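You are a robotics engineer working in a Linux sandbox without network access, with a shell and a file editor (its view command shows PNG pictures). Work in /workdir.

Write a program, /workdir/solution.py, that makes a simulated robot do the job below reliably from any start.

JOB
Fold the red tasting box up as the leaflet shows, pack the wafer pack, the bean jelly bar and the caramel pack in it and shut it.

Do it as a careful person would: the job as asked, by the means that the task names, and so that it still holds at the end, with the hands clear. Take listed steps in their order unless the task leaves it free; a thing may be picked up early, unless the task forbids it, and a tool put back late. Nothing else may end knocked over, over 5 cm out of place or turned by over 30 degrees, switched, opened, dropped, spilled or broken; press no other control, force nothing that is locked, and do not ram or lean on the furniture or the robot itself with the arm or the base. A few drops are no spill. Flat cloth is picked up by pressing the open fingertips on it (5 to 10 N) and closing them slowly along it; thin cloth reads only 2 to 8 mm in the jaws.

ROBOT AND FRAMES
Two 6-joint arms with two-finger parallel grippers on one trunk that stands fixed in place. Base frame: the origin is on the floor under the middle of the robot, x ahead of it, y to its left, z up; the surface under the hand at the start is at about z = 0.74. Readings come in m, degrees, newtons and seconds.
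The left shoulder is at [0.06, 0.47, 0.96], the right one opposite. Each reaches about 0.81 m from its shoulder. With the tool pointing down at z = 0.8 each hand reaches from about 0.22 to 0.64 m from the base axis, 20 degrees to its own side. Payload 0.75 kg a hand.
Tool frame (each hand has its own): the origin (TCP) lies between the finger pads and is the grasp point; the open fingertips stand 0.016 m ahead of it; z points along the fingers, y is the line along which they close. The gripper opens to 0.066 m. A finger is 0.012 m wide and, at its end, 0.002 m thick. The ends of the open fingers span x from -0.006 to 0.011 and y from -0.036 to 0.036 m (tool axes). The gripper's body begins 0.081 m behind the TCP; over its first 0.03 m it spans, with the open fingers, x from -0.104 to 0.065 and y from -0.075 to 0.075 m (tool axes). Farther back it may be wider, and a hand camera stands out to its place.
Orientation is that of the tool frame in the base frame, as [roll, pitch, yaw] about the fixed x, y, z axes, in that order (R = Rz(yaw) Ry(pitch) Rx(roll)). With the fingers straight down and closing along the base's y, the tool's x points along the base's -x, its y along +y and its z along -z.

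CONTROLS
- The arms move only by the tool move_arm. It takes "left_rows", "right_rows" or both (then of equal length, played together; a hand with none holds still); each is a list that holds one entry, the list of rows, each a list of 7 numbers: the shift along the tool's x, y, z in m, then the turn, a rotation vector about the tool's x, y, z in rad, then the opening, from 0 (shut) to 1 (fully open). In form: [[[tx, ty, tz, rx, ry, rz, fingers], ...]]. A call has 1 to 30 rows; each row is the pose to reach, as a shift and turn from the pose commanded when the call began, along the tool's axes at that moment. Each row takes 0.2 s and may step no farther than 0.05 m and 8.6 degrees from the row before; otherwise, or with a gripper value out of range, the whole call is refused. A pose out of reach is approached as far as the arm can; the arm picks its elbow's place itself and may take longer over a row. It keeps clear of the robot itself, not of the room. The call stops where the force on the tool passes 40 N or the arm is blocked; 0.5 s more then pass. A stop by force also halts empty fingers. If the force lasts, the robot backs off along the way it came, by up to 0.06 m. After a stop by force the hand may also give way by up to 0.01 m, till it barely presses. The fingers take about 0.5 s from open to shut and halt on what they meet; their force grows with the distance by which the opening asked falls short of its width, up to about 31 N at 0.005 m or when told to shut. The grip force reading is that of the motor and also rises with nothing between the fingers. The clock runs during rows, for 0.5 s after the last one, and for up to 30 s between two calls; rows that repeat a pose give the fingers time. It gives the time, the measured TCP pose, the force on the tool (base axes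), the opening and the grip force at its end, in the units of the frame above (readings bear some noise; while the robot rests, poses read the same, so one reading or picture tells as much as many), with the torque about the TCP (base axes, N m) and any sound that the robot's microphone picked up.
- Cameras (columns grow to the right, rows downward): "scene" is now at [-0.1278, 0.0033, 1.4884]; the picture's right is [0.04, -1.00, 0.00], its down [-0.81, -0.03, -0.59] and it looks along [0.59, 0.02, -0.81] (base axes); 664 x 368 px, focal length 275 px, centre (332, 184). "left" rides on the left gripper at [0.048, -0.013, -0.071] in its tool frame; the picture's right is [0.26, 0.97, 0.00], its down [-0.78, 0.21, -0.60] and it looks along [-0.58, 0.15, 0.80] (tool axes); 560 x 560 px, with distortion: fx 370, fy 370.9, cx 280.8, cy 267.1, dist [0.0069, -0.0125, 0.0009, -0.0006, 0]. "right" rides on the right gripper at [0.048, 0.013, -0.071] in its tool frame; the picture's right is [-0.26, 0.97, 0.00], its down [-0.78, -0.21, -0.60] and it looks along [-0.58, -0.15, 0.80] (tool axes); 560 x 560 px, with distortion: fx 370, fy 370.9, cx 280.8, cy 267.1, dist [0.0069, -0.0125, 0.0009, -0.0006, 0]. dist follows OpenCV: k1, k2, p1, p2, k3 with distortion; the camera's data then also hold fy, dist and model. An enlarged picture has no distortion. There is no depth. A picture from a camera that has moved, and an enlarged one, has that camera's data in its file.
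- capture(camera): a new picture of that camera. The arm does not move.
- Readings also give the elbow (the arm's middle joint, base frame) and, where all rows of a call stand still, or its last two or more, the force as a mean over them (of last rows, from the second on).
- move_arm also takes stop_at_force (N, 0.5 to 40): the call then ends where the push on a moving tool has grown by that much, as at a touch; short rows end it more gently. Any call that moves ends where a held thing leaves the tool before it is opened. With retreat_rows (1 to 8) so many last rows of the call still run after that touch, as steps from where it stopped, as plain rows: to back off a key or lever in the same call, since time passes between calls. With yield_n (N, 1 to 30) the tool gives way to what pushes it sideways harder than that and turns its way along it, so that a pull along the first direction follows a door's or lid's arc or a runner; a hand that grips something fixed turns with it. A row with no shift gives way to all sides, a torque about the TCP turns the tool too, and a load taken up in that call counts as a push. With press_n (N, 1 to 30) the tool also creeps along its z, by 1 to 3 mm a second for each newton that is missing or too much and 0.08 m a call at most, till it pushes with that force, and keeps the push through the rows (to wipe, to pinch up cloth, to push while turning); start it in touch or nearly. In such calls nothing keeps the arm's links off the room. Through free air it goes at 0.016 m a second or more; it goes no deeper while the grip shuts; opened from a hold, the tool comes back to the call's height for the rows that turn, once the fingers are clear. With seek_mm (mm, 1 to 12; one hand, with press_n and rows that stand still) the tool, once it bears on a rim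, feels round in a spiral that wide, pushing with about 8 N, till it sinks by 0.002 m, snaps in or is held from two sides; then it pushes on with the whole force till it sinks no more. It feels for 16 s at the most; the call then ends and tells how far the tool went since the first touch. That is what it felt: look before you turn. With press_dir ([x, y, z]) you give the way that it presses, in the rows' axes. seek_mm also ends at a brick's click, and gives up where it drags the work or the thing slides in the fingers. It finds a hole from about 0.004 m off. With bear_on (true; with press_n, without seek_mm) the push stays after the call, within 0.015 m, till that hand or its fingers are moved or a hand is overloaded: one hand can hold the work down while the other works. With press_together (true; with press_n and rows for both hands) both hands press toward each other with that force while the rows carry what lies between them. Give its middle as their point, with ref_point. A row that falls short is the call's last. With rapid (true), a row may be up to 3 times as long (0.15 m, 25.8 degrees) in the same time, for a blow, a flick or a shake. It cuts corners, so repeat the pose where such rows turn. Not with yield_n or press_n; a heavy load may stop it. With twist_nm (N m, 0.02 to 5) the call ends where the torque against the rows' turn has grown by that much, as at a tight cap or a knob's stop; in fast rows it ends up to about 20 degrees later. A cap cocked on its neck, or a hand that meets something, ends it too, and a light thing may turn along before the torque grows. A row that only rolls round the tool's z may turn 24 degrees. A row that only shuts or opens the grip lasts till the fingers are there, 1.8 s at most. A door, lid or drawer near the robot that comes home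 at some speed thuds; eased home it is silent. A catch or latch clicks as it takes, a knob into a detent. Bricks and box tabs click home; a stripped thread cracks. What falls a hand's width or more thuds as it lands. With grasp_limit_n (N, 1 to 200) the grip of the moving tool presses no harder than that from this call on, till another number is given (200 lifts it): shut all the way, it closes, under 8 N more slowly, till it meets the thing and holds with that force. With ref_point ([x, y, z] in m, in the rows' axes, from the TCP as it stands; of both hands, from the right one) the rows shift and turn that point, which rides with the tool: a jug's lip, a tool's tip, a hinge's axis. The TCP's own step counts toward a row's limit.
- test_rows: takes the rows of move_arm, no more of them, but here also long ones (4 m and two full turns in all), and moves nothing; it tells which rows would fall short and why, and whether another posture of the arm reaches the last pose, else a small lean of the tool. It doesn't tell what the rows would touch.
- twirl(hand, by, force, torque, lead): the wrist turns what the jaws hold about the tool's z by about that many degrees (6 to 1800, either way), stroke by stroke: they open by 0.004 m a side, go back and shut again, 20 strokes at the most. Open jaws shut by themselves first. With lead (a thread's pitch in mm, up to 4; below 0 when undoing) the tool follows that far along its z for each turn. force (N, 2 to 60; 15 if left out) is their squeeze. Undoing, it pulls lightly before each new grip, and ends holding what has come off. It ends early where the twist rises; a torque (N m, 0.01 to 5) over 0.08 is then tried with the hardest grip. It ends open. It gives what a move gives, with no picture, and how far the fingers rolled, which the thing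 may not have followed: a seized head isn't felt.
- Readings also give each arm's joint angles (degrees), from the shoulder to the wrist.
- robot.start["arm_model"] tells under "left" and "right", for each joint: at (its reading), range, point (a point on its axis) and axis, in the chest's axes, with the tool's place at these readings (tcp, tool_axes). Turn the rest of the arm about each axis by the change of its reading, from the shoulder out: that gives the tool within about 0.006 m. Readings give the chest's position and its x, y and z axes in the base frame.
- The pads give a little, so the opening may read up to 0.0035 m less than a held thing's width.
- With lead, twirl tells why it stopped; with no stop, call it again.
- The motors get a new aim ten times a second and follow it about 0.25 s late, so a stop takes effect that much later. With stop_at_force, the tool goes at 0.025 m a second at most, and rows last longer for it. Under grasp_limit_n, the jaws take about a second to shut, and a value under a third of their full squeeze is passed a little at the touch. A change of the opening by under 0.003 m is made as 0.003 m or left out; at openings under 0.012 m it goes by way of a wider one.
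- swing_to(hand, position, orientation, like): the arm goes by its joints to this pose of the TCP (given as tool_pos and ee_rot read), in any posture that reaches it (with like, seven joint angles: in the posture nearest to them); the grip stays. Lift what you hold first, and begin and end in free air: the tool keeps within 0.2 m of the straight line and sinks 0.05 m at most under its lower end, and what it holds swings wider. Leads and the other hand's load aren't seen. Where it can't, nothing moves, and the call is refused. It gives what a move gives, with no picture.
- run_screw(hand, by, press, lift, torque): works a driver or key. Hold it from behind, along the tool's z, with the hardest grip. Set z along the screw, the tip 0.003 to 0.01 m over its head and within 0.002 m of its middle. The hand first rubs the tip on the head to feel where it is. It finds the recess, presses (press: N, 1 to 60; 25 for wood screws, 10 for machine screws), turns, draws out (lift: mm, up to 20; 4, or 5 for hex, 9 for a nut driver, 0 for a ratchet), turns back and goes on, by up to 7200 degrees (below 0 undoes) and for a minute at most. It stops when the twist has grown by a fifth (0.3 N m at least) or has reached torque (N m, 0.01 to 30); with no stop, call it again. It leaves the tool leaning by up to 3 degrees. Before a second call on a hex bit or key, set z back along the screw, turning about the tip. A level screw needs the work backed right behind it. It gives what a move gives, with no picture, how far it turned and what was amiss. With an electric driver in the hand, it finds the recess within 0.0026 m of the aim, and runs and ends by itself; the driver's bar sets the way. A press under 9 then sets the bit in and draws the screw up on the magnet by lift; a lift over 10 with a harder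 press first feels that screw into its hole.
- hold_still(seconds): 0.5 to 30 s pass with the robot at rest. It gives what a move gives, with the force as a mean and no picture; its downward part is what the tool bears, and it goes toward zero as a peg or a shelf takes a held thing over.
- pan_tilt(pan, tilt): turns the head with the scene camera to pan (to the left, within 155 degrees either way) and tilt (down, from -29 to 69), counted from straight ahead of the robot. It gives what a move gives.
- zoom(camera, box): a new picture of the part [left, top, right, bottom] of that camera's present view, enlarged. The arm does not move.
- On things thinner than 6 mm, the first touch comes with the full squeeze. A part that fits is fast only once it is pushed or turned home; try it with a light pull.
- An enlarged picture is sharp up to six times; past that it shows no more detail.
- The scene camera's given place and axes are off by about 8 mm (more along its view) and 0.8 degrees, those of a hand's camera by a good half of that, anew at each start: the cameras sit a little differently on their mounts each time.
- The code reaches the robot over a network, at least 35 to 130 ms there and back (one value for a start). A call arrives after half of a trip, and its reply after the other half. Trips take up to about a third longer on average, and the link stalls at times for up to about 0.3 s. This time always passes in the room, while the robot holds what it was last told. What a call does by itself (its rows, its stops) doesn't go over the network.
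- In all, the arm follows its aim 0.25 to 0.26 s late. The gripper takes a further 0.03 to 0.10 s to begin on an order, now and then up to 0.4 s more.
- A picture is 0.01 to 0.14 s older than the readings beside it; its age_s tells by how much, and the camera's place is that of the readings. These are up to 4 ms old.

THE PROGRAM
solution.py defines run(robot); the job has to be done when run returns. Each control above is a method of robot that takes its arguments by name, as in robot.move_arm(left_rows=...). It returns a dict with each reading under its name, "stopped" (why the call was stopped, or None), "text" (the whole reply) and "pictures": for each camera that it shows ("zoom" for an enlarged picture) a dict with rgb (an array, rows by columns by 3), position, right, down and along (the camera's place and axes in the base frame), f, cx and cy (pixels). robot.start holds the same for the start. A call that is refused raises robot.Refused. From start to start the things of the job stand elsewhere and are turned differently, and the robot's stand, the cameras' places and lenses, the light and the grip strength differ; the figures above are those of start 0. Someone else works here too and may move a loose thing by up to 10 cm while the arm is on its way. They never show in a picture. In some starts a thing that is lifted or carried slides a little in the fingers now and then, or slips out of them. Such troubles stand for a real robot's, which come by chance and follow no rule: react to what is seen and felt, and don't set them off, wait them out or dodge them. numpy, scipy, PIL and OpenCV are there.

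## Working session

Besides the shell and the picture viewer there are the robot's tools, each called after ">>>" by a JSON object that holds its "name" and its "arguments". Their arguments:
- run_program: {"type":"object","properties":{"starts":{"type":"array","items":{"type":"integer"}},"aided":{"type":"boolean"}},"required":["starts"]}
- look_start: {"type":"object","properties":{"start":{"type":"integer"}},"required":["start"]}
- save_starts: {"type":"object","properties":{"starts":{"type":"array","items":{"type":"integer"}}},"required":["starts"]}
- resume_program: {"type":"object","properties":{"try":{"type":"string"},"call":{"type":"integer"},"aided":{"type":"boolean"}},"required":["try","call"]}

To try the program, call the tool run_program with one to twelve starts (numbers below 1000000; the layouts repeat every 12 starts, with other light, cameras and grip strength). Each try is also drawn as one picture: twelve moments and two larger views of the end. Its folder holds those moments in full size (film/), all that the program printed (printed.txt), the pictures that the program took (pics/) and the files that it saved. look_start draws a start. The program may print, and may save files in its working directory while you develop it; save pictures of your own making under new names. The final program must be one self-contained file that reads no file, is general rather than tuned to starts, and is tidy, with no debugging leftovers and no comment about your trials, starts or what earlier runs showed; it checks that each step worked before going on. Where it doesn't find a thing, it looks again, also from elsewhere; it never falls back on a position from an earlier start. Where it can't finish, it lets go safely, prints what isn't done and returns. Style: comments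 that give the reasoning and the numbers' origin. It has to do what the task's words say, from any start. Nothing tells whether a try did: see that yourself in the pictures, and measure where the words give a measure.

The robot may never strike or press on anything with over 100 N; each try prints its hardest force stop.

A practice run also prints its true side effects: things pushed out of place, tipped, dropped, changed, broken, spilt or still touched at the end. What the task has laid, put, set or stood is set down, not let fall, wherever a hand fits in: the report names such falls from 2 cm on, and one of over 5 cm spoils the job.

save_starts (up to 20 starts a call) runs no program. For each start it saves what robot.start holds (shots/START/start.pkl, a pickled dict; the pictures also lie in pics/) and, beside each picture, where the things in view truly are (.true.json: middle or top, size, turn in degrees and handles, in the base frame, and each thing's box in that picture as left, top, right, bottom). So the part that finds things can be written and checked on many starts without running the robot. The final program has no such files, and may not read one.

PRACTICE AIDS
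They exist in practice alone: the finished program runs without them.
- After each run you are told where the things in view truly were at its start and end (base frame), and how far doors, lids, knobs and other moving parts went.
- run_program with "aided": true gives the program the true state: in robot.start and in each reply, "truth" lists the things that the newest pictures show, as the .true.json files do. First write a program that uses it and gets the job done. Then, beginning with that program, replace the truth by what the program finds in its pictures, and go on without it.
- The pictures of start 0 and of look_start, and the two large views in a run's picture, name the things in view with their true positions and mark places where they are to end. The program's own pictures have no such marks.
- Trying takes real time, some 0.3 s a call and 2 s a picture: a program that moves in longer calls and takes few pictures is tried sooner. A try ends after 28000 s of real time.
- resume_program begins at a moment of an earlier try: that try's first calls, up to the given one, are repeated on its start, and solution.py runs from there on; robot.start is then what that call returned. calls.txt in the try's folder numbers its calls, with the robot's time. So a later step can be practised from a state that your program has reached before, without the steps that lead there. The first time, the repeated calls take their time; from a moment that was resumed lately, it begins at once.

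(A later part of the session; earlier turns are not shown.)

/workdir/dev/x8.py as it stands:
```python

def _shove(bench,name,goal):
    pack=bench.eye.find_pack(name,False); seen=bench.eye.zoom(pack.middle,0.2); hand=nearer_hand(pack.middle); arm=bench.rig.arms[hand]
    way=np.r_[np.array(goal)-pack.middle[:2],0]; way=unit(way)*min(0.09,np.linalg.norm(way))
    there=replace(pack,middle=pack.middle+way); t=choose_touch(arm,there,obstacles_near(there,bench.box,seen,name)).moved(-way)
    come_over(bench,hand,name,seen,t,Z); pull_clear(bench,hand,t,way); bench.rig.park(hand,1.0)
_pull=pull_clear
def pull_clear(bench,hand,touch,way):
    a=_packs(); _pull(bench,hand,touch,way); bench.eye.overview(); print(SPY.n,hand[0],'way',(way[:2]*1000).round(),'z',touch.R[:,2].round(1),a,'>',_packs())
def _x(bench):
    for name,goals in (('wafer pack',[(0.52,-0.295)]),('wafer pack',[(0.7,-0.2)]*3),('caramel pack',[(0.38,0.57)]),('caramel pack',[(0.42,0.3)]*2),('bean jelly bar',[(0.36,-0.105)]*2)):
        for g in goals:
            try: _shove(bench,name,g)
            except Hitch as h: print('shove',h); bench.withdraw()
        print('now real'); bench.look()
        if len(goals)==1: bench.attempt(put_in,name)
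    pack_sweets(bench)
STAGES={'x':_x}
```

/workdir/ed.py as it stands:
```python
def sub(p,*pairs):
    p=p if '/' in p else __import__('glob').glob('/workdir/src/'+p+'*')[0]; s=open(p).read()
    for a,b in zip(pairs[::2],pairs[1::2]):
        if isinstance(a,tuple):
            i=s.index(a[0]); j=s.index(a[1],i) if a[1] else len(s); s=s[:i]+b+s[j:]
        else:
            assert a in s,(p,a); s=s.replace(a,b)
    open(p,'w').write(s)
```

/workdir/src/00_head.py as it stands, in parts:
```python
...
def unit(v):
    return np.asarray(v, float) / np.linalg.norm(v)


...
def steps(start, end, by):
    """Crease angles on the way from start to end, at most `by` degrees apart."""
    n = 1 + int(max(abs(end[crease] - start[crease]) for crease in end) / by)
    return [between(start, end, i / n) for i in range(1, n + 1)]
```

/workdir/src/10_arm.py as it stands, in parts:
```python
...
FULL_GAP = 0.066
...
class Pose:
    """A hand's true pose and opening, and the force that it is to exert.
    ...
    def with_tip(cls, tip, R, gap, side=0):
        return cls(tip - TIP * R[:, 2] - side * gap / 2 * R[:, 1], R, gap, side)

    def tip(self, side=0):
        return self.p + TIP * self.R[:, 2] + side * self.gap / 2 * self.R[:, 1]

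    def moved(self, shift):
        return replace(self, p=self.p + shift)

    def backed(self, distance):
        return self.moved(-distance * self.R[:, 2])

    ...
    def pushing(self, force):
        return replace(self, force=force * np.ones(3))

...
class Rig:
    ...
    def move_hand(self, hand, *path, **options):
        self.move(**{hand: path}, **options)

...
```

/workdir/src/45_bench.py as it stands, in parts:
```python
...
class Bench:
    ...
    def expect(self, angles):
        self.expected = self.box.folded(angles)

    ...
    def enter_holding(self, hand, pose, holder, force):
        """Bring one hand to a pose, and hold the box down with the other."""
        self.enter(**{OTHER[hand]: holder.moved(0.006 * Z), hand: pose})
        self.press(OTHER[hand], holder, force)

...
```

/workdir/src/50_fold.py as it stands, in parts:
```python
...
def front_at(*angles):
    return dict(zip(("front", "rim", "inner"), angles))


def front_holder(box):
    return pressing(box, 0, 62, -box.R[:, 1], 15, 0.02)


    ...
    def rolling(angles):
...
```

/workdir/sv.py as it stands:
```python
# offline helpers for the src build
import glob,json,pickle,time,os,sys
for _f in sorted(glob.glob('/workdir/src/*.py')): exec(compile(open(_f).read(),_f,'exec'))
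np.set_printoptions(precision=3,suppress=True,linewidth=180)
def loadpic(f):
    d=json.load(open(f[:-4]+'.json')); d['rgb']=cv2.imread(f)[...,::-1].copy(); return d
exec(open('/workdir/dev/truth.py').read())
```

```bash
cd /workdir && cat > e7.py <<'E'
from ed import sub
sub('50',('    bench.expect(front_at(60, 50, 40))','    # The squeeze jolts'),'''    path = [rolling(angles) for a, b in zip(stages, stages[1:]) for angles in steps(a, b, 9)]
    if start["rim"] + start["inner"] < 75:
        path[:0] = map(rolling, [start, *steps(start, stages[0], 9)])
        first = path[0].moved(-0.01 * unit(path[0].force)).pushing(0)
    else:
        # After an earlier try the inner wall hangs low. The outer finger stands the front
        # wall up and keeps it so; with narrower jaws the other does not miss the inner wall.
        path = [Pose.with_tip(pose.tip(-1), pose.R, min(pose.gap, 0.043), -1).pushing(3 * V - 2 * Z)
                for pose in (rolling(stages[0]), *path)]
        first = path[0].moved(-0.05 * V).pushing(0)
    # A wall that leans has no tab in its slot.
    rig.clicks *= box["front"] > 80
    bench.expect(front_at(52, 52, 60))
    bench.enter_holding("right", first.backed(0.02), front_holder(box), 14)
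    rig.move_hand("right", first, *path, step=0.015)
''','''0.026 if rig.clicks >= 2 else 0.05, 0.1)''','''0.026 if rig.clicks >= 2 else FULL_GAP, 0.1)''')
E
python3 e7.py; sed -i 's/    for name,goals in .*/    for name,goals in (("wafer pack",[(0.71,-0.2)]*3),("caramel pack",[(0.42,0.295)]*2),("bean jelly bar",[(0.36,-0.1)]*2)):/; /if len(goals)==1/d' dev/x8.py;  ./mk2 resume=060_start107:434 x8.py
```

```text
2096 lines
```

>>> {"name": "resume_program", "arguments": {"try": "060_start107", "call": 434, "aided": true}}

```text
start 107: the program ran to its end; ended at 1073 s after 213 calls; force stops 0; side effects: none; picture: runs/072_start107/film.png
truly, at the start (base frame, m): red tasting box middle [0.374, 0.034, 0.741], turned 0.0 degrees; wafer pack middle [0.477, -0.251, 0.75], turned -28.0 degrees; red tasting box inside top [0.374, 0.035, 0.743], turned 0.0 degrees; bean jelly bar middle [0.335, -0.228, 0.75], turned -2.0 degrees; caramel pack middle [0.374, 0.477, 0.749], turned 28.0 degrees; red tasting box inner wall middle [0.373, -0.128, 0.741], turned to 0.0 degrees (shut 90.0, open 0.0); red tasting box wall top middle [0.373, -0.101, 0.741], turned to -0.0 degrees (shut 90.0, open 0.0); red tasting box back wall middle [0.375, 0.14, 0.741], turned to -0.0 degrees (shut 90.0, open 0.0); red tasting box front wall middle [0.374, -0.073, 0.741], turned to -0.0 degrees (shut 90.0, open 0.0); red tasting box left back ear middle [0.259, 0.14, 0.741], turned to 0.0 degrees (shut 90.0, open 0.0); red tasting box left side middle [0.258, 0.034, 0.741], turned to 0.0 degrees (shut 90.0, open 0.0); red tasting box lid middle [0.376, 0.241, 0.741], turned to 0.0 degrees (shut 90.0, open 0.0); red tasting box right front ear middle [0.49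, -0.075, 0.741], turned to -0.0 degrees (shut 90.0, open 0.0); red tasting box left lid wing middle [0.27, 0.245, 0.741], turned to 0.0 degrees (shut 90.0, open 0.0); red tasting box left front ear middle [0.258, -0.073, 0.741], turned to -0.0 degrees (shut 90.0, open 0.0); red tasting box right back ear middle [0.491, 0.138, 0.741], turned to 0.0 degrees (shut 90.0, open 0.0)
truly, at the end (base frame, m): red tasting box middle [0.376, 0.01, 0.741], turned 2.0 degrees; wafer pack middle [0.33, 0.01, 0.753], turned 91.0 degrees; red tasting box inside top [0.376, 0.012, 0.743], turned 2.0 degrees; bean jelly bar middle [0.379, 0.016, 0.753], turned 92.0 degrees; caramel pack middle [0.426, 0.011, 0.752], turned -88.0 degrees; short divider middle [0.307, -0.47, 0.762], turned -90.0 degrees; short divider middle [0.343, -0.47, 0.762], turned -90.0 degrees; short divider middle [0.379, -0.47, 0.762], turned -90.0 degrees; short divider stand middle [0.343, -0.47, 0.748], turned -90.0 degrees; red tasting box lid flap middle [0.369, 0.242, 0.889], turned to 69.0 degrees (shut 90.0, open 0.0); clear cover middle [0.52, -0.47, 0.775], turned -90.0 degrees; red tasting box left lid wing middle [0.284, 0.177, 0.838], turned to 90.1 degrees (shut 90.0, open 0.0); red tasting box lid middle [0.371, 0.189, 0.821], turned to -1.2 degrees (shut 90.0, open 0.0); red tasting box right lid wing middle [0.458, 0.182, 0.838], turned to 90.4 degrees (shut 90.0, open 0.0); long divider middle [0.317, -0.76, 0.762], turned -90.0 degrees; long divider middle [0.353, -0.76, 0.762], turned -90.0 degrees
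truly, parts that move: red tasting box inner wall turns from 90 (shut) to 0 (open) degrees: 0 at the start, 0 to 98.5 on the way, 98.5 at the end; red tasting box wall top turns from 90 (shut) to 0 (open) degrees: -0 at the start, -0 to 80.5 on the way, 80.5 at the end; red tasting box back wall turns from 90 (shut) to 0 (open) degrees: -0 at the start, -0 to 40.4 on the way, 40.2 at the end; red tasting box front wall turns from 90 (shut) to 0 (open) degrees: -0 at the start, -0 to 89.5 on the way, 89.5 at the end; red tasting box left back ear turns from 90 (shut) to 0 (open) degrees: 0 at the start, 0 to 86.8 on the way, 86.8 at the end; red tasting box left side turns from 90 (shut) to 0 (open) degrees: 0 at the start, 0 to 89.9 on the way, 89.9 at the end; red tasting box lid turns from 90 (shut) to 0 (open) degrees: 0 at the start, -1.2 to 0 on the way, -1.2 at the end; red tasting box right front ear turns from 90 (shut) to 0 (open) degrees: -0 at the start, -0 to 89.6 on the way, 89.6 at the end
448 r way [88. 20.] z [ 0.  0. -1.] wa477,-251,10,-28 be335,-228,10,-2 ca374,477,9,28 > wa570,-228,10,-28 be335,-228,10,-2 ca374,477,9,28
460 r way [88. 20.] z [ 0.4  0.2 -0.9] wa570,-228,10,-28 be335,-228,10,-2 ca374,477,9,28 > wa663,-208,10,-28 be335,-228,10,-2 ca374,477,9,28
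472 r way [39. 10.] z [ 0.5  0.4 -0.8] wa663,-208,10,-28 be335,-228,10,-2 ca374,477,9,28 > wa702,-193,10,-28 be335,-228,10,-2 ca374,477,9,28
now real
485 l way [ 17. -88.] z [ 0. -0. -1.] wa702,-193,10,-28 be335,-228,10,-2 ca374,477,9,28 > wa702,-193,10,-28 be335,-228,10,-2 ca395,392,9,28
497 l way [ 13. -89.] z [ 0.2 -0.6 -0.8] wa702,-193,10,-28 be335,-228,10,-2 ca395,392,9,28 > wa702,-193,10,-28 be335,-228,10,-2 ca416,306,9,29
now real
510 r way [14. 89.] z [ 0.  0. -1.] wa702,-193,10,-28 be335,-228,10,-2 ca416,306,9,29 > wa702,-193,10,-28 be352,-141,10,-2 ca416,306,9,29
522 r way [ 2. 41.] z [-0.  0. -1.] wa702,-193,10,-28 be352,-141,10,-2 ca416,306,9,29 > wa702,-193,10,-28 be358,-102,10,-3 ca416,306,9,29
now real
535 r way [-231.  -14.] z [ 0.5  0.4 -0.8] wa702,-193,10,-28 be358,-102,10,-3 ca416,306,9,29 > wa612,-200,10,-28 be358,-102,10,-3 ca416,306,9,29
564 r way [ 116. -109.] z [-0.  0. -1.] wa340,11,13,93 be358,-102,10,-3 ca416,306,9,29 > wa340,11,13,93 be424,-159,10,-3 ca416,306,9,29
627 l way [  5. 134.] z [ 0.2 -0.5 -0.8] wa330,10,13,91 be379,16,13,92 ca416,306,9,29 > wa330,10,13,91 be379,16,13,92 ca423,388,9,28
The box is folded, packed and shut.
extra: {'put_in': 6}
```

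```bash
cd /workdir && cp -r src src.bak073 && ./mk2 && python3 dry2.py 0 2>&1 | tail -12 | cut -c1-200
```

```text
2078 lines
    arm, obstacles = rig.arms[hand], obstacles_near(pack, box, seen, name)
                                     ~~~~~~~~~~~~~~^^^^^^^^^^^^^^^^^^^^^^^
  File "/workdir/src/60_pack.py", line 32, in obstacles_near
    for other in PACKS if other != name for _, pixels in sighted(view, other)]
                                                         ~~~~~~~^^^^^^^^^^^^^
  File "/workdir/src/30_sight.py", line 368, in sighted
    found = [(view.on_plane(pixels.mean(axis=0), TABLE + 0.02), pixels) for pixels in patches(view, name)]
                                                                                      ~~~~~~~^^^^^^^^^^^^
  File "/workdir/src/30_sight.py", line 352, in patches
    pixel = np.linalg.norm(view.p - view.on_plane(view.centre, TABLE)) / view.f[0]
                           ^^^^^^
AttributeError: 'NoneType' object has no attribute 'p'
```

```bash
cd /workdir && sed -i "0,/^exec(open('\/workdir\/sv.py').read())/s//&\nsighted=lambda v,n:[]/" dry2.py && python3 dry2.py 0 2>&1 | grep -i "roll_front\|put_in\|error\|shut" | cut -c1-220
```

```text
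put_in caramel pack {'lean l': 5} 
The box is folded, packed and shut.
```

>>> {"name": "run_program", "arguments": {"starts": [225,226,227,228,229,230,231,232,233,234,235,236], "aided": true}}

```text
start 225: the program ran to its end; ended at 998 s after 513 calls; force stops 0; side effects: none; picture: runs/073_start225/film.png
truly, at the start (base frame, m): red tasting box middle [0.445, -0.009, 0.741], turned -15.0 degrees; wafer pack middle [0.523, -0.274, 0.75], turned 7.0 degrees; red tasting box inside top [0.445, -0.007, 0.743], turned -15.0 degrees; bean jelly bar middle [0.37, -0.279, 0.75], turned -1.0 degrees; caramel pack middle [0.372, 0.453, 0.749], turned -5.0 degrees; red tasting box left back ear middle [0.361, 0.124, 0.741], turned to 0.0 degrees (shut 90.0, open 0.0); red tasting box left front ear middle [0.304, -0.082, 0.741], turned to -0.0 degrees (shut 90.0, open 0.0); red tasting box inner wall middle [0.402, -0.165, 0.741], turned to 0.0 degrees (shut 90.0, open 0.0); red tasting box left side middle [0.333, 0.022, 0.741], turned to 0.0 degrees (shut 90.0, open 0.0); red tasting box wall top middle [0.409, -0.138, 0.741], turned to -0.0 degrees (shut 90.0, open 0.0); red tasting box front wall middle [0.416, -0.111, 0.741], turned to -0.0 degrees (shut 90.0, open 0.0); red tasting box left lid wing middle [0.398, 0.222, 0.741], turned to 0.0 degrees (shut 90.0, open 0.0); red tasting box back wall middle [0.473, 0.094, 0.741], turned to -0.0 degrees (shut 90.0, open 0.0); red tasting box lid middle [0.5, 0.191, 0.741], turned to 0.0 degrees (shut 90.0, open 0.0); red tasting box right front ear middle [0.528, -0.143, 0.741], turned to -0.0 degrees (shut 90.0, open 0.0); red tasting box lid flap middle [0.525, 0.284, 0.741],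 turned to 0.0 degrees (shut 90.0, open 0.0)
truly, at the end (base frame, m): red tasting box middle [0.381, 0.011, 0.741], turned 1.0 degrees; red tasting box inside top [0.381, 0.012, 0.743], turned 1.0 degrees; caramel pack middle [0.424, 0.014, 0.752], turned -89.0 degrees; short divider middle [0.307, -0.47, 0.762], turned -90.0 degrees; short divider middle [0.343, -0.47, 0.762], turned -90.0 degrees; short divider middle [0.379, -0.47, 0.762], turned -90.0 degrees; short divider stand middle [0.343, -0.47, 0.748], turned -90.0 degrees; clear cover middle [0.52, -0.47, 0.775], turned -90.0 degrees; long divider middle [0.317, -0.76, 0.762], turned -90.0 degrees; long divider middle [0.353, -0.76, 0.762], turned -90.0 degrees; long divider stand middle [0.335, -0.76, 0.748], turned -90.0 degrees; red tasting box wall top middle [0.383, -0.068, 0.791], turned to 80.3 degrees (shut 90.0, open 0.0); wooden gift tray middle [0.5, -0.76, 0.757], turned -90.0 degrees; red tasting box left back ear middle [0.315, 0.088, 0.766], turned to 89.4 degrees (shut 90.0, open 0.0)
truly, parts that move: red tasting box left back ear turns from 90 (shut) to 0 (open) degrees: 0 at the start, -29.4 to 146.7 on the way, 89.4 at the end; red tasting box left front ear turns from 90 (shut) to 0 (open) degrees: -0 at the start, -29.5 to 146.6 on the way, 89.6 at the end; red tasting box inner wall turns from 90 (shut) to 0 (open) degrees: 0 at the start, 0 to 110 on the way, 98.7 at the end; red tasting box left side turns from 90 (shut) to 0 (open) degrees: 0 at the start, 0 to 147.1 on the way, 89.7 at the end; red tasting box wall top turns from 90 (shut) to 0 (open) degrees: -0 at the start, -0.2 to 97.2 on the way, 80.3 at the end; red tasting box front wall turns from 90 (shut) to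 0 (open) degrees: -0 at the start, -0.1 to 90.5 on the way, 89.5 at the end; red tasting box left lid wing turns from 90 (shut) to 0 (open) degrees: 0 at the start, 0 to 157.8 on the way, 89.5 at the end; red tasting box back wall turns from 90 (shut) to 0 (open) degrees: -0 at the start, -2 to 90.5 on the way, 87.6 at the end
The box is folded, packed and shut.
extra: {}

start 226: the program ran to its end; ended at 1469 s after 745 calls; force stops 4, the hardest at 48 N; side effects: taster caramels was dropped, not set down; caramel pack was let fall 6 cm into its place; picture: runs/073_start226/film.png
truly, at the start (base frame, m): red tasting box middle [0.43, 0.036, 0.741], turned 25.0 degrees; wafer pack middle [0.533, -0.28, 0.75], turned -17.0 degrees; red tasting box inside top [0.429, 0.037, 0.743], turned 25.0 degrees; bean jelly bar middle [0.342, -0.262, 0.75], turned -19.0 degrees; caramel pack middle [0.52, 0.376, 0.749], turned 20.0 degrees; red tasting box back wall middle [0.384, 0.132, 0.741], turned to -0.0 degrees (shut 90.0, open 0.0); red tasting box left back ear middle [0.28, 0.081, 0.741], turned to 0.0 degrees (shut 90.0, open 0.0); red tasting box lid middle [0.341, 0.223, 0.741], turned to -0.0 degrees (shut 90.0, open 0.0); red tasting box left side middle [0.325, -0.014, 0.741], turned to 0.0 degrees (shut 90.0, open 0.0); red tasting box left lid wing middle [0.244, 0.18, 0.741], turned to 0.0 degrees (shut 90.0, open 0.0); red tasting box left front ear middle [0.371, -0.111, 0.741], turned to -0.0 degrees (shut 90.0, open 0.0); red tasting box right back ear middle [0.489, 0.181, 0.741], turned to 0.0 degrees (shut 90.0, open 0.0); red tasting box inner wall middle [0.499, -0.111, 0.741], turned to -0.0 degrees (shut 90.0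, open 0.0); red tasting box right lid wing middle [0.436, 0.271, 0.741], turned to 0.0 degrees (shut 90.0, open 0.0); red tasting box wall top middle [0.487, -0.086, 0.741], turned to -0.0 degrees (shut 90.0, open 0.0); red tasting box right side middle [0.535, 0.085, 0.741], turned to 0.0 degrees (shut 90.0, open 0.0)
truly, at the end (base frame, m): red tasting box middle [0.384, 0.002, 0.741], turned 1.0 degrees; wafer pack middle [0.327, 0.008, 0.753], turned 89.0 degrees; red tasting box inside top [0.384, 0.003, 0.743], turned 1.0 degrees; bean jelly bar middle [0.374, 0.006, 0.753], turned 90.0 degrees; caramel pack middle [0.45, 0.013, 0.752], turned -87.0 degrees; short divider middle [0.307, -0.47, 0.762], turned -90.0 degrees; short divider middle [0.343, -0.47, 0.762], turned -90.0 degrees; short divider middle [0.379, -0.47, 0.762], turned -90.0 degrees; short divider stand middle [0.343, -0.47, 0.748], turned -90.0 degrees; clear cover middle [0.52, -0.47, 0.775], turned -90.0 degrees; long divider middle [0.317, -0.76, 0.762], turned -90.0 degrees; long divider middle [0.353, -0.76, 0.762], turned -90.0 degrees; long divider stand middle [0.335, -0.76, 0.748], turned -90.0 degrees; red tasting box lid middle [0.382, 0.099, 0.855], turned to 49.5 degrees (shut 90.0, open 0.0); red tasting box left lid wing middle [0.295, 0.078, 0.855], turned to 89.4 degrees (shut 90.0, open 0.0); red tasting box lid flap middle [0.383, 0.064, 0.932], turned to 73.8 degrees (shut 90.0, open 0.0)
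truly, parts that move: red tasting box back wall turns from 90 (shut) to 0 (open) degrees: -0 at the start, -2 to 90.5 on the way, 51.8 at the end; red tasting box left back ear turns from 90 (shut) to 0 (open) degrees: 0 at the start, -28.1 to 147.1 on the way, 87.1 at the end; red tasting box lid turns from 90 (shut) to 0 (open) degrees: -0 at the start, -2.3 to 81.9 on the way, 49.5 at the end; red tasting box left side turns from 90 (shut) to 0 (open) degrees: 0 at the start, 0 to 146.8 on the way, 89.1 at the end; red tasting box left lid wing turns from 90 (shut) to 0 (open) degrees: 0 at the start, -0.5 to 156.8 on the way, 89.4 at the end; red tasting box left front ear turns from 90 (shut) to 0 (open) degrees: -0 at the start, -28.2 to 147.4 on the way, 89.6 at the end; red tasting box right back ear turns from 90 (shut) to 0 (open) degrees: 0 at the start, -40.4 to 146.6 on the way, 86.9 at the end; red tasting box inner wall turns from 90 (shut) to 0 (open) degrees: -0 at the start, -0 to 110.3 on the way, 98.6 at the end
put_in: the bean jelly bar has been moved; looking again
put_in: stopped in row 1 (left hand): the held thing left the tool; the commanded pose is now the measured one; looking again
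put_in: the right hand has missed its grip; looking again
put_in: the caramel pack is not square in the fingers; looking again
put_in: the right hand has missed its grip; looking again
put_in: the caramel pack is not square in the fingers; looking again
shut: stopped in row 2 (right hand): the force on the tool passed its limit at 48 N (the readings are from after the stop); the commanded pose is now the measured one; looking again
shut: stopped in row 2 (right hand): the force on the tool passed its limit at 44 N (the readings are from after the stop); the commanded pose is now the measured one; looking again
shut: stopped in row 2 (right hand): the force on the tool passed its limit at 44 N (the readings are from after the stop); the commanded pose is now the measured one; looking again
shut: stopped in row 2 (right hand): the force on the tool passed its limit at 42 N (the readings are from after the stop); the commanded pose is now the measured one; looking again
Stopped: shutting the lid has not worked. Not done: shutting.
extra: {'shift': 7, 'put_in': 8, 'shut': 5}

start 227: the program ran to its end; ended at 1001 s after 501 calls; force stops 0; side effects: none; picture: runs/073_start227/film.png
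truly, at the start (base frame, m): red tasting box middle [0.374, 0.034, 0.741], turned 0.0 degrees; wafer pack middle [0.477, -0.251, 0.75], turned -28.0 degrees; red tasting box inside top [0.374, 0.035, 0.743], turned 0.0 degrees; bean jelly bar middle [0.335, -0.228, 0.75], turned -2.0 degrees; caramel pack middle [0.374, 0.477, 0.749], turned 28.0 degrees; red tasting box back wall middle [0.375, 0.14, 0.741], turned to -0.0 degrees (shut 90.0, open 0.0); red tasting box lid middle [0.376, 0.241, 0.741], turned to 0.0 degrees (shut 90.0, open 0.0); red tasting box left back ear middle [0.259, 0.14, 0.741], turned to 0.0 degrees (shut 90.0, open 0.0); red tasting box right back ear middle [0.491, 0.138, 0.741], turned to 0.0 degrees (shut 90.0, open 0.0); red tasting box left lid wing middle [0.27, 0.245, 0.741], turned to 0.0 degrees (shut 90.0, open 0.0); red tasting box right lid wing middle [0.482, 0.243, 0.741], turned to 0.0 degrees (shut 90.0, open 0.0); red tasting box lid flap middle [0.377, 0.337, 0.741], turned to 0.0 degrees (shut 90.0, open 0.0); red tasting box left side middle [0.258, 0.034, 0.741], turned to 0.0 degrees (shut 90.0, open 0.0); red tasting box right side middle [0.491, 0.033, 0.741], turned to 0.0 degrees (shut 90.0, open 0.0); red tasting box inner wall middle [0.373, -0.128, 0.741], turned to 0.0 degrees (shut 90.0, open 0.0); red tasting box wall top middle [0.373, -0.101, 0.741], turned to -0.0 degrees (shut 90.0, open 0.0)
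truly, at the end (base frame, m): red tasting box middle [0.365, 0.006, 0.741], turned 1.0 degrees; wafer pack middle [0.32, 0.006, 0.753], turned 91.0 degrees; red tasting box inside top [0.365, 0.008, 0.743], turned 1.0 degrees; bean jelly bar middle [0.371, 0.017, 0.753], turned 91.0 degrees; short divider middle [0.307, -0.47, 0.762], turned -90.0 degrees; short divider middle [0.343, -0.47, 0.762], turned -90.0 degrees; short divider middle [0.379, -0.47, 0.762], turned -90.0 degrees; short divider stand middle [0.343, -0.47, 0.748], turned -90.0 degrees; clear cover middle [0.52, -0.47, 0.775], turned -90.0 degrees; long divider middle [0.317, -0.76, 0.762], turned -90.0 degrees; long divider middle [0.353, -0.76, 0.762], turned -90.0 degrees; long divider stand middle [0.335, -0.76, 0.748], turned -90.0 degrees; red tasting box wall top middle [0.367, -0.073, 0.791], turned to 87.8 degrees (shut 90.0, open 0.0); red tasting box left front ear middle [0.304, -0.074, 0.766], turned to 89.6 degrees (shut 90.0, open 0.0); red tasting box front wall middle [0.367, -0.076, 0.766], turned to 89.4 degrees (shut 90.0, open 0.0)
truly, parts that move: red tasting box back wall turns from 90 (shut) to 0 (open) degrees: -0 at the start, -2 to 90.5 on the way, 87.6 at the end; red tasting box lid turns from 90 (shut) to 0 (open) degrees: 0 at the start, -1.9 to 95 on the way, 94.9 at the end; red tasting box left back ear turns from 90 (shut) to 0 (open) degrees: 0 at the start, -39.9 to 146.6 on the way, 89.4 at the end; red tasting box right back ear turns from 90 (shut) to 0 (open) degrees: 0 at the start, -45.6 to 145.6 on the way, 89.4 at the end; red tasting box left lid wing turns from 90 (shut) to 0 (open) degrees: 0 at the start, 0 to 158.7 on the way, 89.9 at the end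; red tasting box right lid wing turns from 90 (shut) to 0 (open) degrees: 0 at the start, 0 to 150.7 on the way, 89.6 at the end; red tasting box lid flap turns from 90 (shut) to 0 (open) degrees: 0 at the start, -11.8 to 127.4 on the way, 84.8 at the end; red tasting box left side turns from 90 (shut) to 0 (open) degrees: 0 at the start, 0 to 149.5 on the way, 89.7 at the end
The box is folded, packed and shut.
extra: {}

start 228: the program ran to its end; ended at 1026 s after 568 calls; force stops 0; side effects: none; picture: runs/073_start228/film.png
truly, at the start (base frame, m): red tasting box middle [0.473, -0.003, 0.741], turned 2.0 degrees; wafer pack middle [0.492, -0.273, 0.75], turned -8.0 degrees; red tasting box inside top [0.473, -0.001, 0.743], turned 2.0 degrees; bean jelly bar middle [0.348, -0.263, 0.75], turned 17.0 degrees; caramel pack middle [0.549, 0.433, 0.749], turned -29.0 degrees; red tasting box inner wall middle [0.478, -0.164, 0.741], turned to 0.0 degrees (shut 90.0, open 0.0); red tasting box wall top middle [0.477, -0.137, 0.741], turned to -0.0 degrees (shut 90.0, open 0.0); red tasting box left front ear middle [0.36, -0.114, 0.741], turned to -0.0 degrees (shut 90.0, open 0.0); red tasting box front wall middle [0.476, -0.109, 0.741], turned to -0.0 degrees (shut 90.0, open 0.0); red tasting box left back ear middle [0.353, 0.099, 0.741], turned to 0.0 degrees (shut 90.0, open 0.0); red tasting box left lid wing middle [0.36, 0.204, 0.741], turned to 0.0 degrees (shut 90.0, open 0.0); red tasting box left side middle [0.356, -0.007, 0.741], turned to 0.0 degrees (shut 90.0, open 0.0); red tasting box back wall middle [0.469, 0.103, 0.741], turned to -0.0 degrees (shut 90.0, open 0.0); short divider middle [0.379, -0.47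, 0.762], turned -90.0 degrees; short divider middle [0.343, -0.47, 0.762], turned -90.0 degrees; red tasting box lid middle [0.466, 0.204, 0.741], turned to 0.0 degrees (shut 90.0, open 0.0)
truly, at the end (base frame, m): red tasting box middle [0.381, 0.015, 0.741], turned 2.0 degrees; short divider middle [0.307, -0.47, 0.762], turned -90.0 degrees; short divider middle [0.343, -0.47, 0.762], turned -90.0 degrees; short divider middle [0.379, -0.47, 0.762], turned -90.0 degrees; short divider stand middle [0.343, -0.47, 0.748], turned -90.0 degrees; clear cover middle [0.52, -0.47, 0.775], turned -90.0 degrees; long divider middle [0.317, -0.76, 0.762], turned -90.0 degrees; long divider middle [0.353, -0.76, 0.762], turned -90.0 degrees; long divider stand middle [0.335, -0.76, 0.748], turned -90.0 degrees; wooden gift tray middle [0.5, -0.76, 0.757], turned -90.0 degrees; red tasting box left back ear middle [0.315, 0.091, 0.766], turned to 89.5 degrees (shut 90.0, open 0.0); red tasting box back wall middle [0.378, 0.097, 0.766], turned to 87.9 degrees (shut 90.0, open 0.0); red tasting box wall top middle [0.383, -0.064, 0.791], turned to 80.0 degrees (shut 90.0, open 0.0)
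truly, parts that move: red tasting box inner wall turns from 90 (shut) to 0 (open) degrees: 0 at the start, 0 to 110.3 on the way, 99 at the end; red tasting box wall top turns from 90 (shut) to 0 (open) degrees: -0 at the start, -0.1 to 97.6 on the way, 80 at the end; red tasting box left front ear turns from 90 (shut) to 0 (open) degrees: -0 at the start, -43.4 to 147.1 on the way, 89.6 at the end; red tasting box front wall turns from 90 (shut) to 0 (open) degrees: -0 at the start, -0.1 to 90.5 on the way, 89.5 at the end; red tasting box left back ear turns from 90 (shut) to 0 (open) degrees: 0 at the start, -43.3 to 146.1 on the way, 89.5 at the end; red tasting box left lid wing turns from 90 (shut) to 0 (open) degrees: 0 at the start, 0 to 154.6 on the way, 89.6 at the end; red tasting box left side turns from 90 (shut) to 0 (open) degrees: 0 at the start, 0 to 150.3 on the way, 90 at the end; red tasting box back wall turns from 90 (shut) to 0 (open) degrees: -0 at the start, -2.2 to 90.5 on the way, 87.9 at the end
put_in: stopped in row 5 (right hand): the held thing left the tool; the commanded pose is now the measured one; looking again
put_in: the caramel pack has been moved; looking again
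The box is folded, packed and shut.
extra: {'shift': 5, 'put_in': 6}

start 229: the program ran to its end; ended at 972 s after 500 calls; force stops 0; side effects: none; picture: runs/073_start229/film.png
truly, at the start (base frame, m): red tasting box middle [0.407, -0.027, 0.741], turned -1.0 degrees; wafer pack middle [0.614, -0.233, 0.75], turned -3.0 degrees; red tasting box inside top [0.407, -0.025, 0.743], turned -1.0 degrees; bean jelly bar middle [0.329, -0.254, 0.75], turned -39.0 degrees; caramel pack middle [0.553, 0.384, 0.749], turned 27.0 degrees; red tasting box left back ear middle [0.292, 0.08, 0.741], turned to 0.0 degrees (shut 90.0, open 0.0); red tasting box left lid wing middle [0.304, 0.185, 0.741], turned to 0.0 degrees (shut 90.0, open 0.0); red tasting box back wall middle [0.408, 0.079, 0.741], turned to -0.0 degrees (shut 90.0, open 0.0); red tasting box lid middle [0.41, 0.18, 0.741], turned to 0.0 degrees (shut 90.0, open 0.0); red tasting box inner wall middle [0.405, -0.189, 0.741], turned to 0.0 degrees (shut 90.0, open 0.0); red tasting box wall top middle [0.405, -0.161, 0.741], turned to -0.0 degrees (shut 90.0, open 0.0); red tasting box front wall middle [0.406, -0.133, 0.741], turned to -0.0 degrees (shut 90.0, open 0.0); red tasting box left front ear middle [0.29, -0.133, 0.741], turned to -0.0 degrees (shut 90.0, open 0.0); red tasting box left side middle [0.291, -0.026, 0.741], turned to 0.0 degrees (shut 90.0, open 0.0); red tasting box lid flap middle [0.411, 0.277, 0.741], turned to 0.0 degrees (shut 90.0, open 0.0); red tasting box right front ear middle [0.522, -0.136, 0.741], turned to -0.0 degrees (shut 90.0, open 0.0)
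truly, at the end (base frame, m): red tasting box middle [0.37, 0.012, 0.741], turned 1.0 degrees; red tasting box inside top [0.37, 0.013, 0.743], turned 1.0 degrees; bean jelly bar middle [0.366, 0.016, 0.753], turned 92.0 degrees; short divider middle [0.307, -0.47, 0.762], turned -90.0 degrees; short divider middle [0.343, -0.47, 0.762], turned -90.0 degrees; short divider middle [0.379, -0.47, 0.762], turned -90.0 degrees; short divider stand middle [0.343, -0.47, 0.748], turned -90.0 degrees; clear cover middle [0.52, -0.47, 0.775], turned -90.0 degrees; long divider middle [0.317, -0.76, 0.762], turned -90.0 degrees; long divider middle [0.353, -0.76, 0.762], turned -90.0 degrees; long divider stand middle [0.335, -0.76, 0.748], turned -90.0 degrees; red tasting box wall top middle [0.371, -0.067, 0.791], turned to 80.3 degrees (shut 90.0, open 0.0); red tasting box left back ear middle [0.305, 0.089, 0.766], turned to 89.4 degrees (shut 90.0, open 0.0); red tasting box back wall middle [0.369, 0.094, 0.766], turned to 87.8 degrees (shut 90.0, open 0.0); wooden gift tray middle [0.5, -0.76, 0.757], turned -90.0 degrees; red tasting box left front ear middle [0.309, -0.068, 0.766], turned to 89.6 degrees (shut 90.0, open 0.0)
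truly, parts that move: red tasting box left back ear turns from 90 (shut) to 0 (open) degrees: 0 at the start, -36.5 to 147.6 on the way, 89.4 at the end; red tasting box left lid wing turns from 90 (shut) to 0 (open) degrees: 0 at the start, -0.2 to 153.3 on the way, 88.9 at the end; red tasting box back wall turns from 90 (shut) to 0 (open) degrees: -0 at the start, -2.3 to 90.5 on the way, 87.8 at the end; red tasting box lid turns from 90 (shut) to 0 (open) degrees: 0 at the start, -1.5 to 94.7 on the way, 94.7 at the end; red tasting box inner wall turns from 90 (shut) to 0 (open) degrees: 0 at the start, 0 to 109.5 on the way, 98.8 at the end; red tasting box wall top turns from 90 (shut) to 0 (open) degrees: -0 at the start, -0 to 97.4 on the way, 80.3 at the end; red tasting box front wall turns from 90 (shut) to 0 (open) degrees: -0 at the start, -0.1 to 90.5 on the way, 89.5 at the end; red tasting box left front ear turns from 90 (shut) to 0 (open) degrees: -0 at the start, -36.6 to 146.3 on the way, 89.6 at the end
The box is folded, packed and shut.
extra: {}

start 230: the program ran to its end; ended at 1029 s after 533 calls; force stops 0; side effects: none; picture: runs/073_start230/film.png
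truly, at the start (base frame, m): red tasting box middle [0.452, 0.098, 0.741], turned 0.0 degrees; wafer pack middle [0.537, -0.266, 0.75], turned 5.0 degrees; red tasting box inside top [0.452, 0.1, 0.743], turned 0.0 degrees; bean jelly bar middle [0.379, -0.227, 0.75], turned -17.0 degrees; caramel pack middle [0.451, 0.53, 0.749], turned 34.0 degrees; red tasting box left back ear middle [0.336, 0.204, 0.741], turned to 0.0 degrees (shut 90.0, open 0.0); red tasting box back wall middle [0.452, 0.205, 0.741], turned to -0.0 degrees (shut 90.0, open 0.0); red tasting box left side middle [0.336, 0.098, 0.741], turned to 0.0 degrees (shut 90.0, open 0.0); red tasting box left front ear middle [0.336, -0.009, 0.741], turned to -0.0 degrees (shut 90.0, open 0.0); red tasting box left lid wing middle [0.346, 0.309, 0.741], turned to 0.0 degrees (shut 90.0, open 0.0); red tasting box inner wall middle [0.452, -0.063, 0.741], turned to 0.0 degrees (shut 90.0, open 0.0); red tasting box lid middle [0.451, 0.306, 0.741], turned to 0.0 degrees (shut 90.0, open 0.0); red tasting box wall top middle [0.452, -0.036, 0.741], turned to -0.0 degrees (shut 90.0, open 0.0); red tasting box front wall middle [0.452, -0.008, 0.741], turned to -0.0 degrees (shut 90.0, open 0.0); red tasting box right back ear middle [0.568, 0.204, 0.741], turned to 0.0 degrees (shut 90.0, open 0.0); red tasting box right side middle [0.568, 0.099, 0.741], turned to 0.0 degrees (shut 90.0, open 0.0)
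truly, at the end (base frame, m): red tasting box middle [0.384, 0.008, 0.741], turned 0.0 degrees; caramel pack middle [0.432, 0.008, 0.752], turned -89.0 degrees; short divider middle [0.307, -0.47, 0.762], turned -90.0 degrees; short divider middle [0.343, -0.47, 0.762], turned -90.0 degrees; short divider middle [0.379, -0.47, 0.762], turned -90.0 degrees; short divider stand middle [0.343, -0.47, 0.748], turned -90.0 degrees; clear cover middle [0.52, -0.47, 0.775], turned -90.0 degrees; long divider middle [0.317, -0.76, 0.762], turned -90.0 degrees; long divider middle [0.353, -0.76, 0.762], turned -90.0 degrees; long divider stand middle [0.335, -0.76, 0.748], turned -90.0 degrees; red tasting box wall top middle [0.385, -0.071, 0.791], turned to 80.8 degrees (shut 90.0, open 0.0); wooden gift tray middle [0.5, -0.76, 0.757], turned -90.0 degrees
truly, parts that move: red tasting box left back ear turns from 90 (shut) to 0 (open) degrees: 0 at the start, -49.7 to 147.2 on the way, 89.6 at the end; red tasting box back wall turns from 90 (shut) to 0 (open) degrees: -0 at the start, -1.9 to 90.5 on the way, 89.4 at the end; red tasting box left side turns from 90 (shut) to 0 (open) degrees: 0 at the start, 0 to 152 on the way, 89.8 at the end; red tasting box left front ear turns from 90 (shut) to 0 (open) degrees: -0 at the start, -49.8 to 147.1 on the way, 89.6 at the end; red tasting box left lid wing turns from 90 (shut) to 0 (open) degrees: 0 at the start, -0.5 to 153.6 on the way, 89.9 at the end; red tasting box inner wall turns from 90 (shut) to 0 (open) degrees: 0 at the start, 0 to 110.3 on the way, 98.3 at the end; red tasting box lid turns from 90 (shut) to 0 (open) degrees: 0 at the start, -5.2 to 93.1 on the way, 93.1 at the end; red tasting box wall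 top turns from 90 (shut) to 0 (open) degrees: -0 at the start, -0.1 to 97.2 on the way, 80.8 at the end
The box is folded, packed and shut.
extra: {'shift': 5, 'put_in': 4}

start 231: the program ran to its end; ended at 6 s after 10 calls; force stops 0; side effects: none; picture: runs/073_start231/film.png
truly, at the start (base frame, m): red tasting box middle [0.426, 0.019, 0.741], turned 23.0 degrees; wafer pack middle [0.552, -0.27, 0.75], turned 4.0 degrees; red tasting box inside top [0.426, 0.021, 0.743], turned 23.0 degrees; bean jelly bar middle [0.394, -0.242, 0.75], turned -25.0 degrees; caramel pack middle [0.487, 0.396, 0.749], turned -10.0 degrees; red tasting box left front ear middle [0.36, -0.125, 0.741], turned to -0.0 degrees (shut 90.0, open 0.0); red tasting box inner wall middle [0.488, -0.13, 0.741], turned to -0.0 degrees (shut 90.0, open 0.0); red tasting box wall top middle [0.478, -0.105, 0.741], turned to -0.0 degrees (shut 90.0, open 0.0); red tasting box back wall middle [0.386, 0.117, 0.741], turned to -0.0 degrees (shut 90.0, open 0.0); red tasting box front wall middle [0.467, -0.079, 0.741], turned to -0.0 degrees (shut 90.0, open 0.0); red tasting box left back ear middle [0.279, 0.072, 0.741], turned to 0.0 degrees (shut 90.0, open 0.0); red tasting box lid middle [0.347, 0.21, 0.741], turned to -0.0 degrees (shut 90.0, open 0.0); red tasting box left lid wing middle [0.248, 0.173, 0.741], turned to 0.0 degrees (shut 90.0, open 0.0); red tasting box left side middle [0.319, -0.025, 0.741], turned to 0.0 degrees (shut 90.0, open 0.0); red tasting box right back ear middle [0.493, 0.161, 0.741], turned to 0.0 degrees (shut 90.0, open 0.0); red tasting box lid flap middle [0.31, 0.3, 0.741], turned to 0.0 degrees (shut 90.0, open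 0.0)
truly, at the end (base frame, m): red tasting box middle [0.426, 0.019, 0.741], turned 23.0 degrees; wafer pack middle [0.552, -0.27, 0.75], turned 4.0 degrees; red tasting box inside top [0.426, 0.021, 0.743], turned 23.0 degrees; bean jelly bar middle [0.394, -0.242, 0.75], turned -25.0 degrees; caramel pack middle [0.487, 0.396, 0.749], turned -10.0 degrees; short divider middle [0.307, -0.47, 0.762], turned -90.0 degrees; short divider middle [0.343, -0.47, 0.762], turned -90.0 degrees; short divider middle [0.379, -0.47, 0.762], turned -90.0 degrees; short divider stand middle [0.343, -0.47, 0.748], turned -90.0 degrees; red tasting box lid flap middle [0.31, 0.3, 0.741], turned to 0.0 degrees (shut 90.0, open 0.0); clear cover middle [0.52, -0.47, 0.775], turned -90.0 degrees; red tasting box right lid wing middle [0.443, 0.254, 0.741], turned to 0.0 degrees (shut 90.0, open 0.0); red tasting box lid middle [0.347, 0.21, 0.741], turned to -0.0 degrees (shut 90.0, open 0.0); long divider middle [0.317, -0.76, 0.762], turned -90.0 degrees; red tasting box left lid wing middle [0.248, 0.173, 0.741], turned to 0.0 degrees (shut 90.0, open 0.0); long divider middle [0.353, -0.76, 0.762], turned -90.0 degrees
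truly, parts that move: red tasting box left front ear turns from 90 (shut) to 0 (open) degrees: -0 at the start, -0 to -0 on the way, -0 at the end; red tasting box inner wall turns from 90 (shut) to 0 (open) degrees: -0 at the start, -0 to -0 on the way, -0 at the end; red tasting box wall top turns from 90 (shut) to 0 (open) degrees: -0 at the start, -0 to -0 on the way, -0 at the end; red tasting box back wall turns from 90 (shut) to 0 (open) degrees: -0 at the start, -0 to -0 on the way, -0 at the end; red tasting box front wall turns from 90 (shut) to 0 (open) degrees: -0 at the start, -0 to -0 on the way, -0 at the end; red tasting box left back ear turns from 90 (shut) to 0 (open) degrees: 0 at the start, 0 to 0 on the way, 0 at the end; red tasting box lid turns from 90 (shut) to 0 (open) degrees: -0 at the start, -0 to -0 on the way, -0 at the end; red tasting box left lid wing turns from 90 (shut) to 0 (open) degrees: 0 at the start, 0 to 0 on the way, 0 at the end
the red thing in sight is not the flat blank; looking again
the red thing in sight is not the flat blank; looking again
the red thing in sight is not the flat blank; looking again
Stopped: the hands cannot be calibrated on the blank. Not done: sides, ears, front wall, lid and back wall, packing, shutting.
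extra: {}

start 232: the program ran to its end; ended at 1010 s after 520 calls; force stops 0; side effects: none; picture: runs/073_start232/film.png
truly, at the start (base frame, m): red tasting box middle [0.427, 0.09, 0.741], turned 20.0 degrees; wafer pack middle [0.466, -0.214, 0.75], turned 3.0 degrees; red tasting box inside top [0.426, 0.092, 0.743], turned 20.0 degrees; bean jelly bar middle [0.321, -0.263, 0.75], turned 3.0 degrees; caramel pack middle [0.577, 0.488, 0.749], turned 0.0 degrees; red tasting box left front ear middle [0.354, -0.05, 0.741], turned to -0.0 degrees (shut 90.0, open 0.0); red tasting box inner wall middle [0.482, -0.062, 0.741], turned to 0.0 degrees (shut 90.0, open 0.0); red tasting box wall top middle [0.472, -0.036, 0.741], turned to -0.0 degrees (shut 90.0, open 0.0); red tasting box left side middle [0.318, 0.051, 0.741], turned to 0.0 degrees (shut 90.0, open 0.0); red tasting box front wall middle [0.463, -0.01, 0.741], turned to -0.0 degrees (shut 90.0, open 0.0); red tasting box lid middle [0.357, 0.285, 0.741], turned to 0.0 degrees (shut 90.0, open 0.0); red tasting box back wall middle [0.391, 0.19, 0.741], turned to -0.0 degrees (shut 90.0, open 0.0); red tasting box left lid wing middle [0.256, 0.252, 0.741], turned to 0.0 degrees (shut 90.0, open 0.0); red tasting box left back ear middle [0.282, 0.15, 0.741], turned to 0.0 degrees (shut 90.0, open 0.0); red tasting box right lid wing middle [0.455, 0.324, 0.741], turned to 0.0 degrees (shut 90.0, open 0.0); red tasting box right back ear middle [0.5, 0.229, 0.741], turned to 0.0 degrees (shut 90.0, open 0.0)
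truly, at the end (base frame, m): red tasting box middle [0.389, 0.008, 0.741], turned 0.0 degrees; wafer pack middle [0.338, 0.013, 0.753], turned 89.0 degrees; bean jelly bar middle [0.384, 0.017, 0.753], turned 91.0 degrees; short divider middle [0.307, -0.47, 0.762], turned -90.0 degrees; short divider middle [0.343, -0.47, 0.762], turned -90.0 degrees; short divider middle [0.379, -0.47, 0.762], turned -90.0 degrees; short divider stand middle [0.343, -0.47, 0.748], turned -90.0 degrees; clear cover middle [0.52, -0.47, 0.775], turned -90.0 degrees; long divider middle [0.317, -0.76, 0.762], turned -90.0 degrees; long divider middle [0.353, -0.76, 0.762], turned -90.0 degrees; long divider stand middle [0.335, -0.76, 0.748], turned -90.0 degrees; red tasting box wall top middle [0.39, -0.071, 0.791], turned to 90.0 degrees (shut 90.0, open 0.0); wooden gift tray middle [0.5, -0.76, 0.757], turned -90.0 degrees; red tasting box left back ear middle [0.325, 0.086, 0.766], turned to 89.4 degrees (shut 90.0, open 0.0); red tasting box left front ear middle [0.327, -0.071, 0.766], turned to 89.6 degrees (shut 90.0, open 0.0)
truly, parts that move: red tasting box left front ear turns from 90 (shut) to 0 (open) degrees: -0 at the start, -55.9 to 146.8 on the way, 89.6 at the end; red tasting box inner wall turns from 90 (shut) to 0 (open) degrees: 0 at the start, 0 to 109.2 on the way, 89.2 at the end; red tasting box wall top turns from 90 (shut) to 0 (open) degrees: -0 at the start, -0.1 to 97.5 on the way, 90 at the end; red tasting box left side turns from 90 (shut) to 0 (open) degrees: 0 at the start, 0 to 153.8 on the way, 89.8 at the end; red tasting box front wall turns from 90 (shut) to 0 (open) degrees: -0 at the start, -0 to 90.5 on the way, 89.4 at the end;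 red tasting box lid turns from 90 (shut) to 0 (open) degrees: 0 at the start, -2.4 to 95 on the way, 94.9 at the end; red tasting box back wall turns from 90 (shut) to 0 (open) degrees: -0 at the start, -2.3 to 90.5 on the way, 87.6 at the end; red tasting box left lid wing turns from 90 (shut) to 0 (open) degrees: 0 at the start, -0.2 to 159.2 on the way, 89.6 at the end
The box is folded, packed and shut.
extra: {'shift': 5}

start 233: the program ran to its end; ended at 984 s after 514 calls; force stops 0; side effects: none; picture: runs/073_start233/film.png
truly, at the start (base frame, m): red tasting box middle [0.399, 0.015, 0.741], turned -6.0 degrees; wafer pack middle [0.604, -0.246, 0.75], turned 32.0 degrees; red tasting box inside top [0.399, 0.017, 0.743], turned -6.0 degrees; bean jelly bar middle [0.367, -0.227, 0.75], turned -24.0 degrees; caramel pack middle [0.348, 0.454, 0.749], turned -6.0 degrees; red tasting box left back ear middle [0.295, 0.132, 0.741], turned to 0.0 degrees (shut 90.0, open 0.0); red tasting box left lid wing middle [0.316, 0.235, 0.741], turned to 0.0 degrees (shut 90.0, open 0.0); red tasting box back wall middle [0.41, 0.121, 0.741], turned to -0.0 degrees (shut 90.0, open 0.0); red tasting box lid middle [0.421, 0.221, 0.741], turned to 0.0 degrees (shut 90.0, open 0.0); red tasting box left side middle [0.284, 0.027, 0.741], turned to 0.0 degrees (shut 90.0, open 0.0); red tasting box left front ear middle [0.273, -0.08, 0.741], turned to -0.0 degrees (shut 90.0, open 0.0); red tasting box front wall middle [0.388, -0.091, 0.741], turned to -0.0 degrees (shut 90.0, open 0.0); red tasting box wall top middle [0.385, -0.118, 0.741], turned to -0.0 degrees (shut 90.0, open 0.0); red tasting box inner wall middle [0.383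, -0.146, 0.741], turned to 0.0 degrees (shut 90.0, open 0.0); red tasting box lid flap middle [0.431, 0.317, 0.741], turned to 0.0 degrees (shut 90.0, open 0.0); red tasting box right back ear middle [0.525, 0.108, 0.741], turned to 0.0 degrees (shut 90.0, open 0.0)
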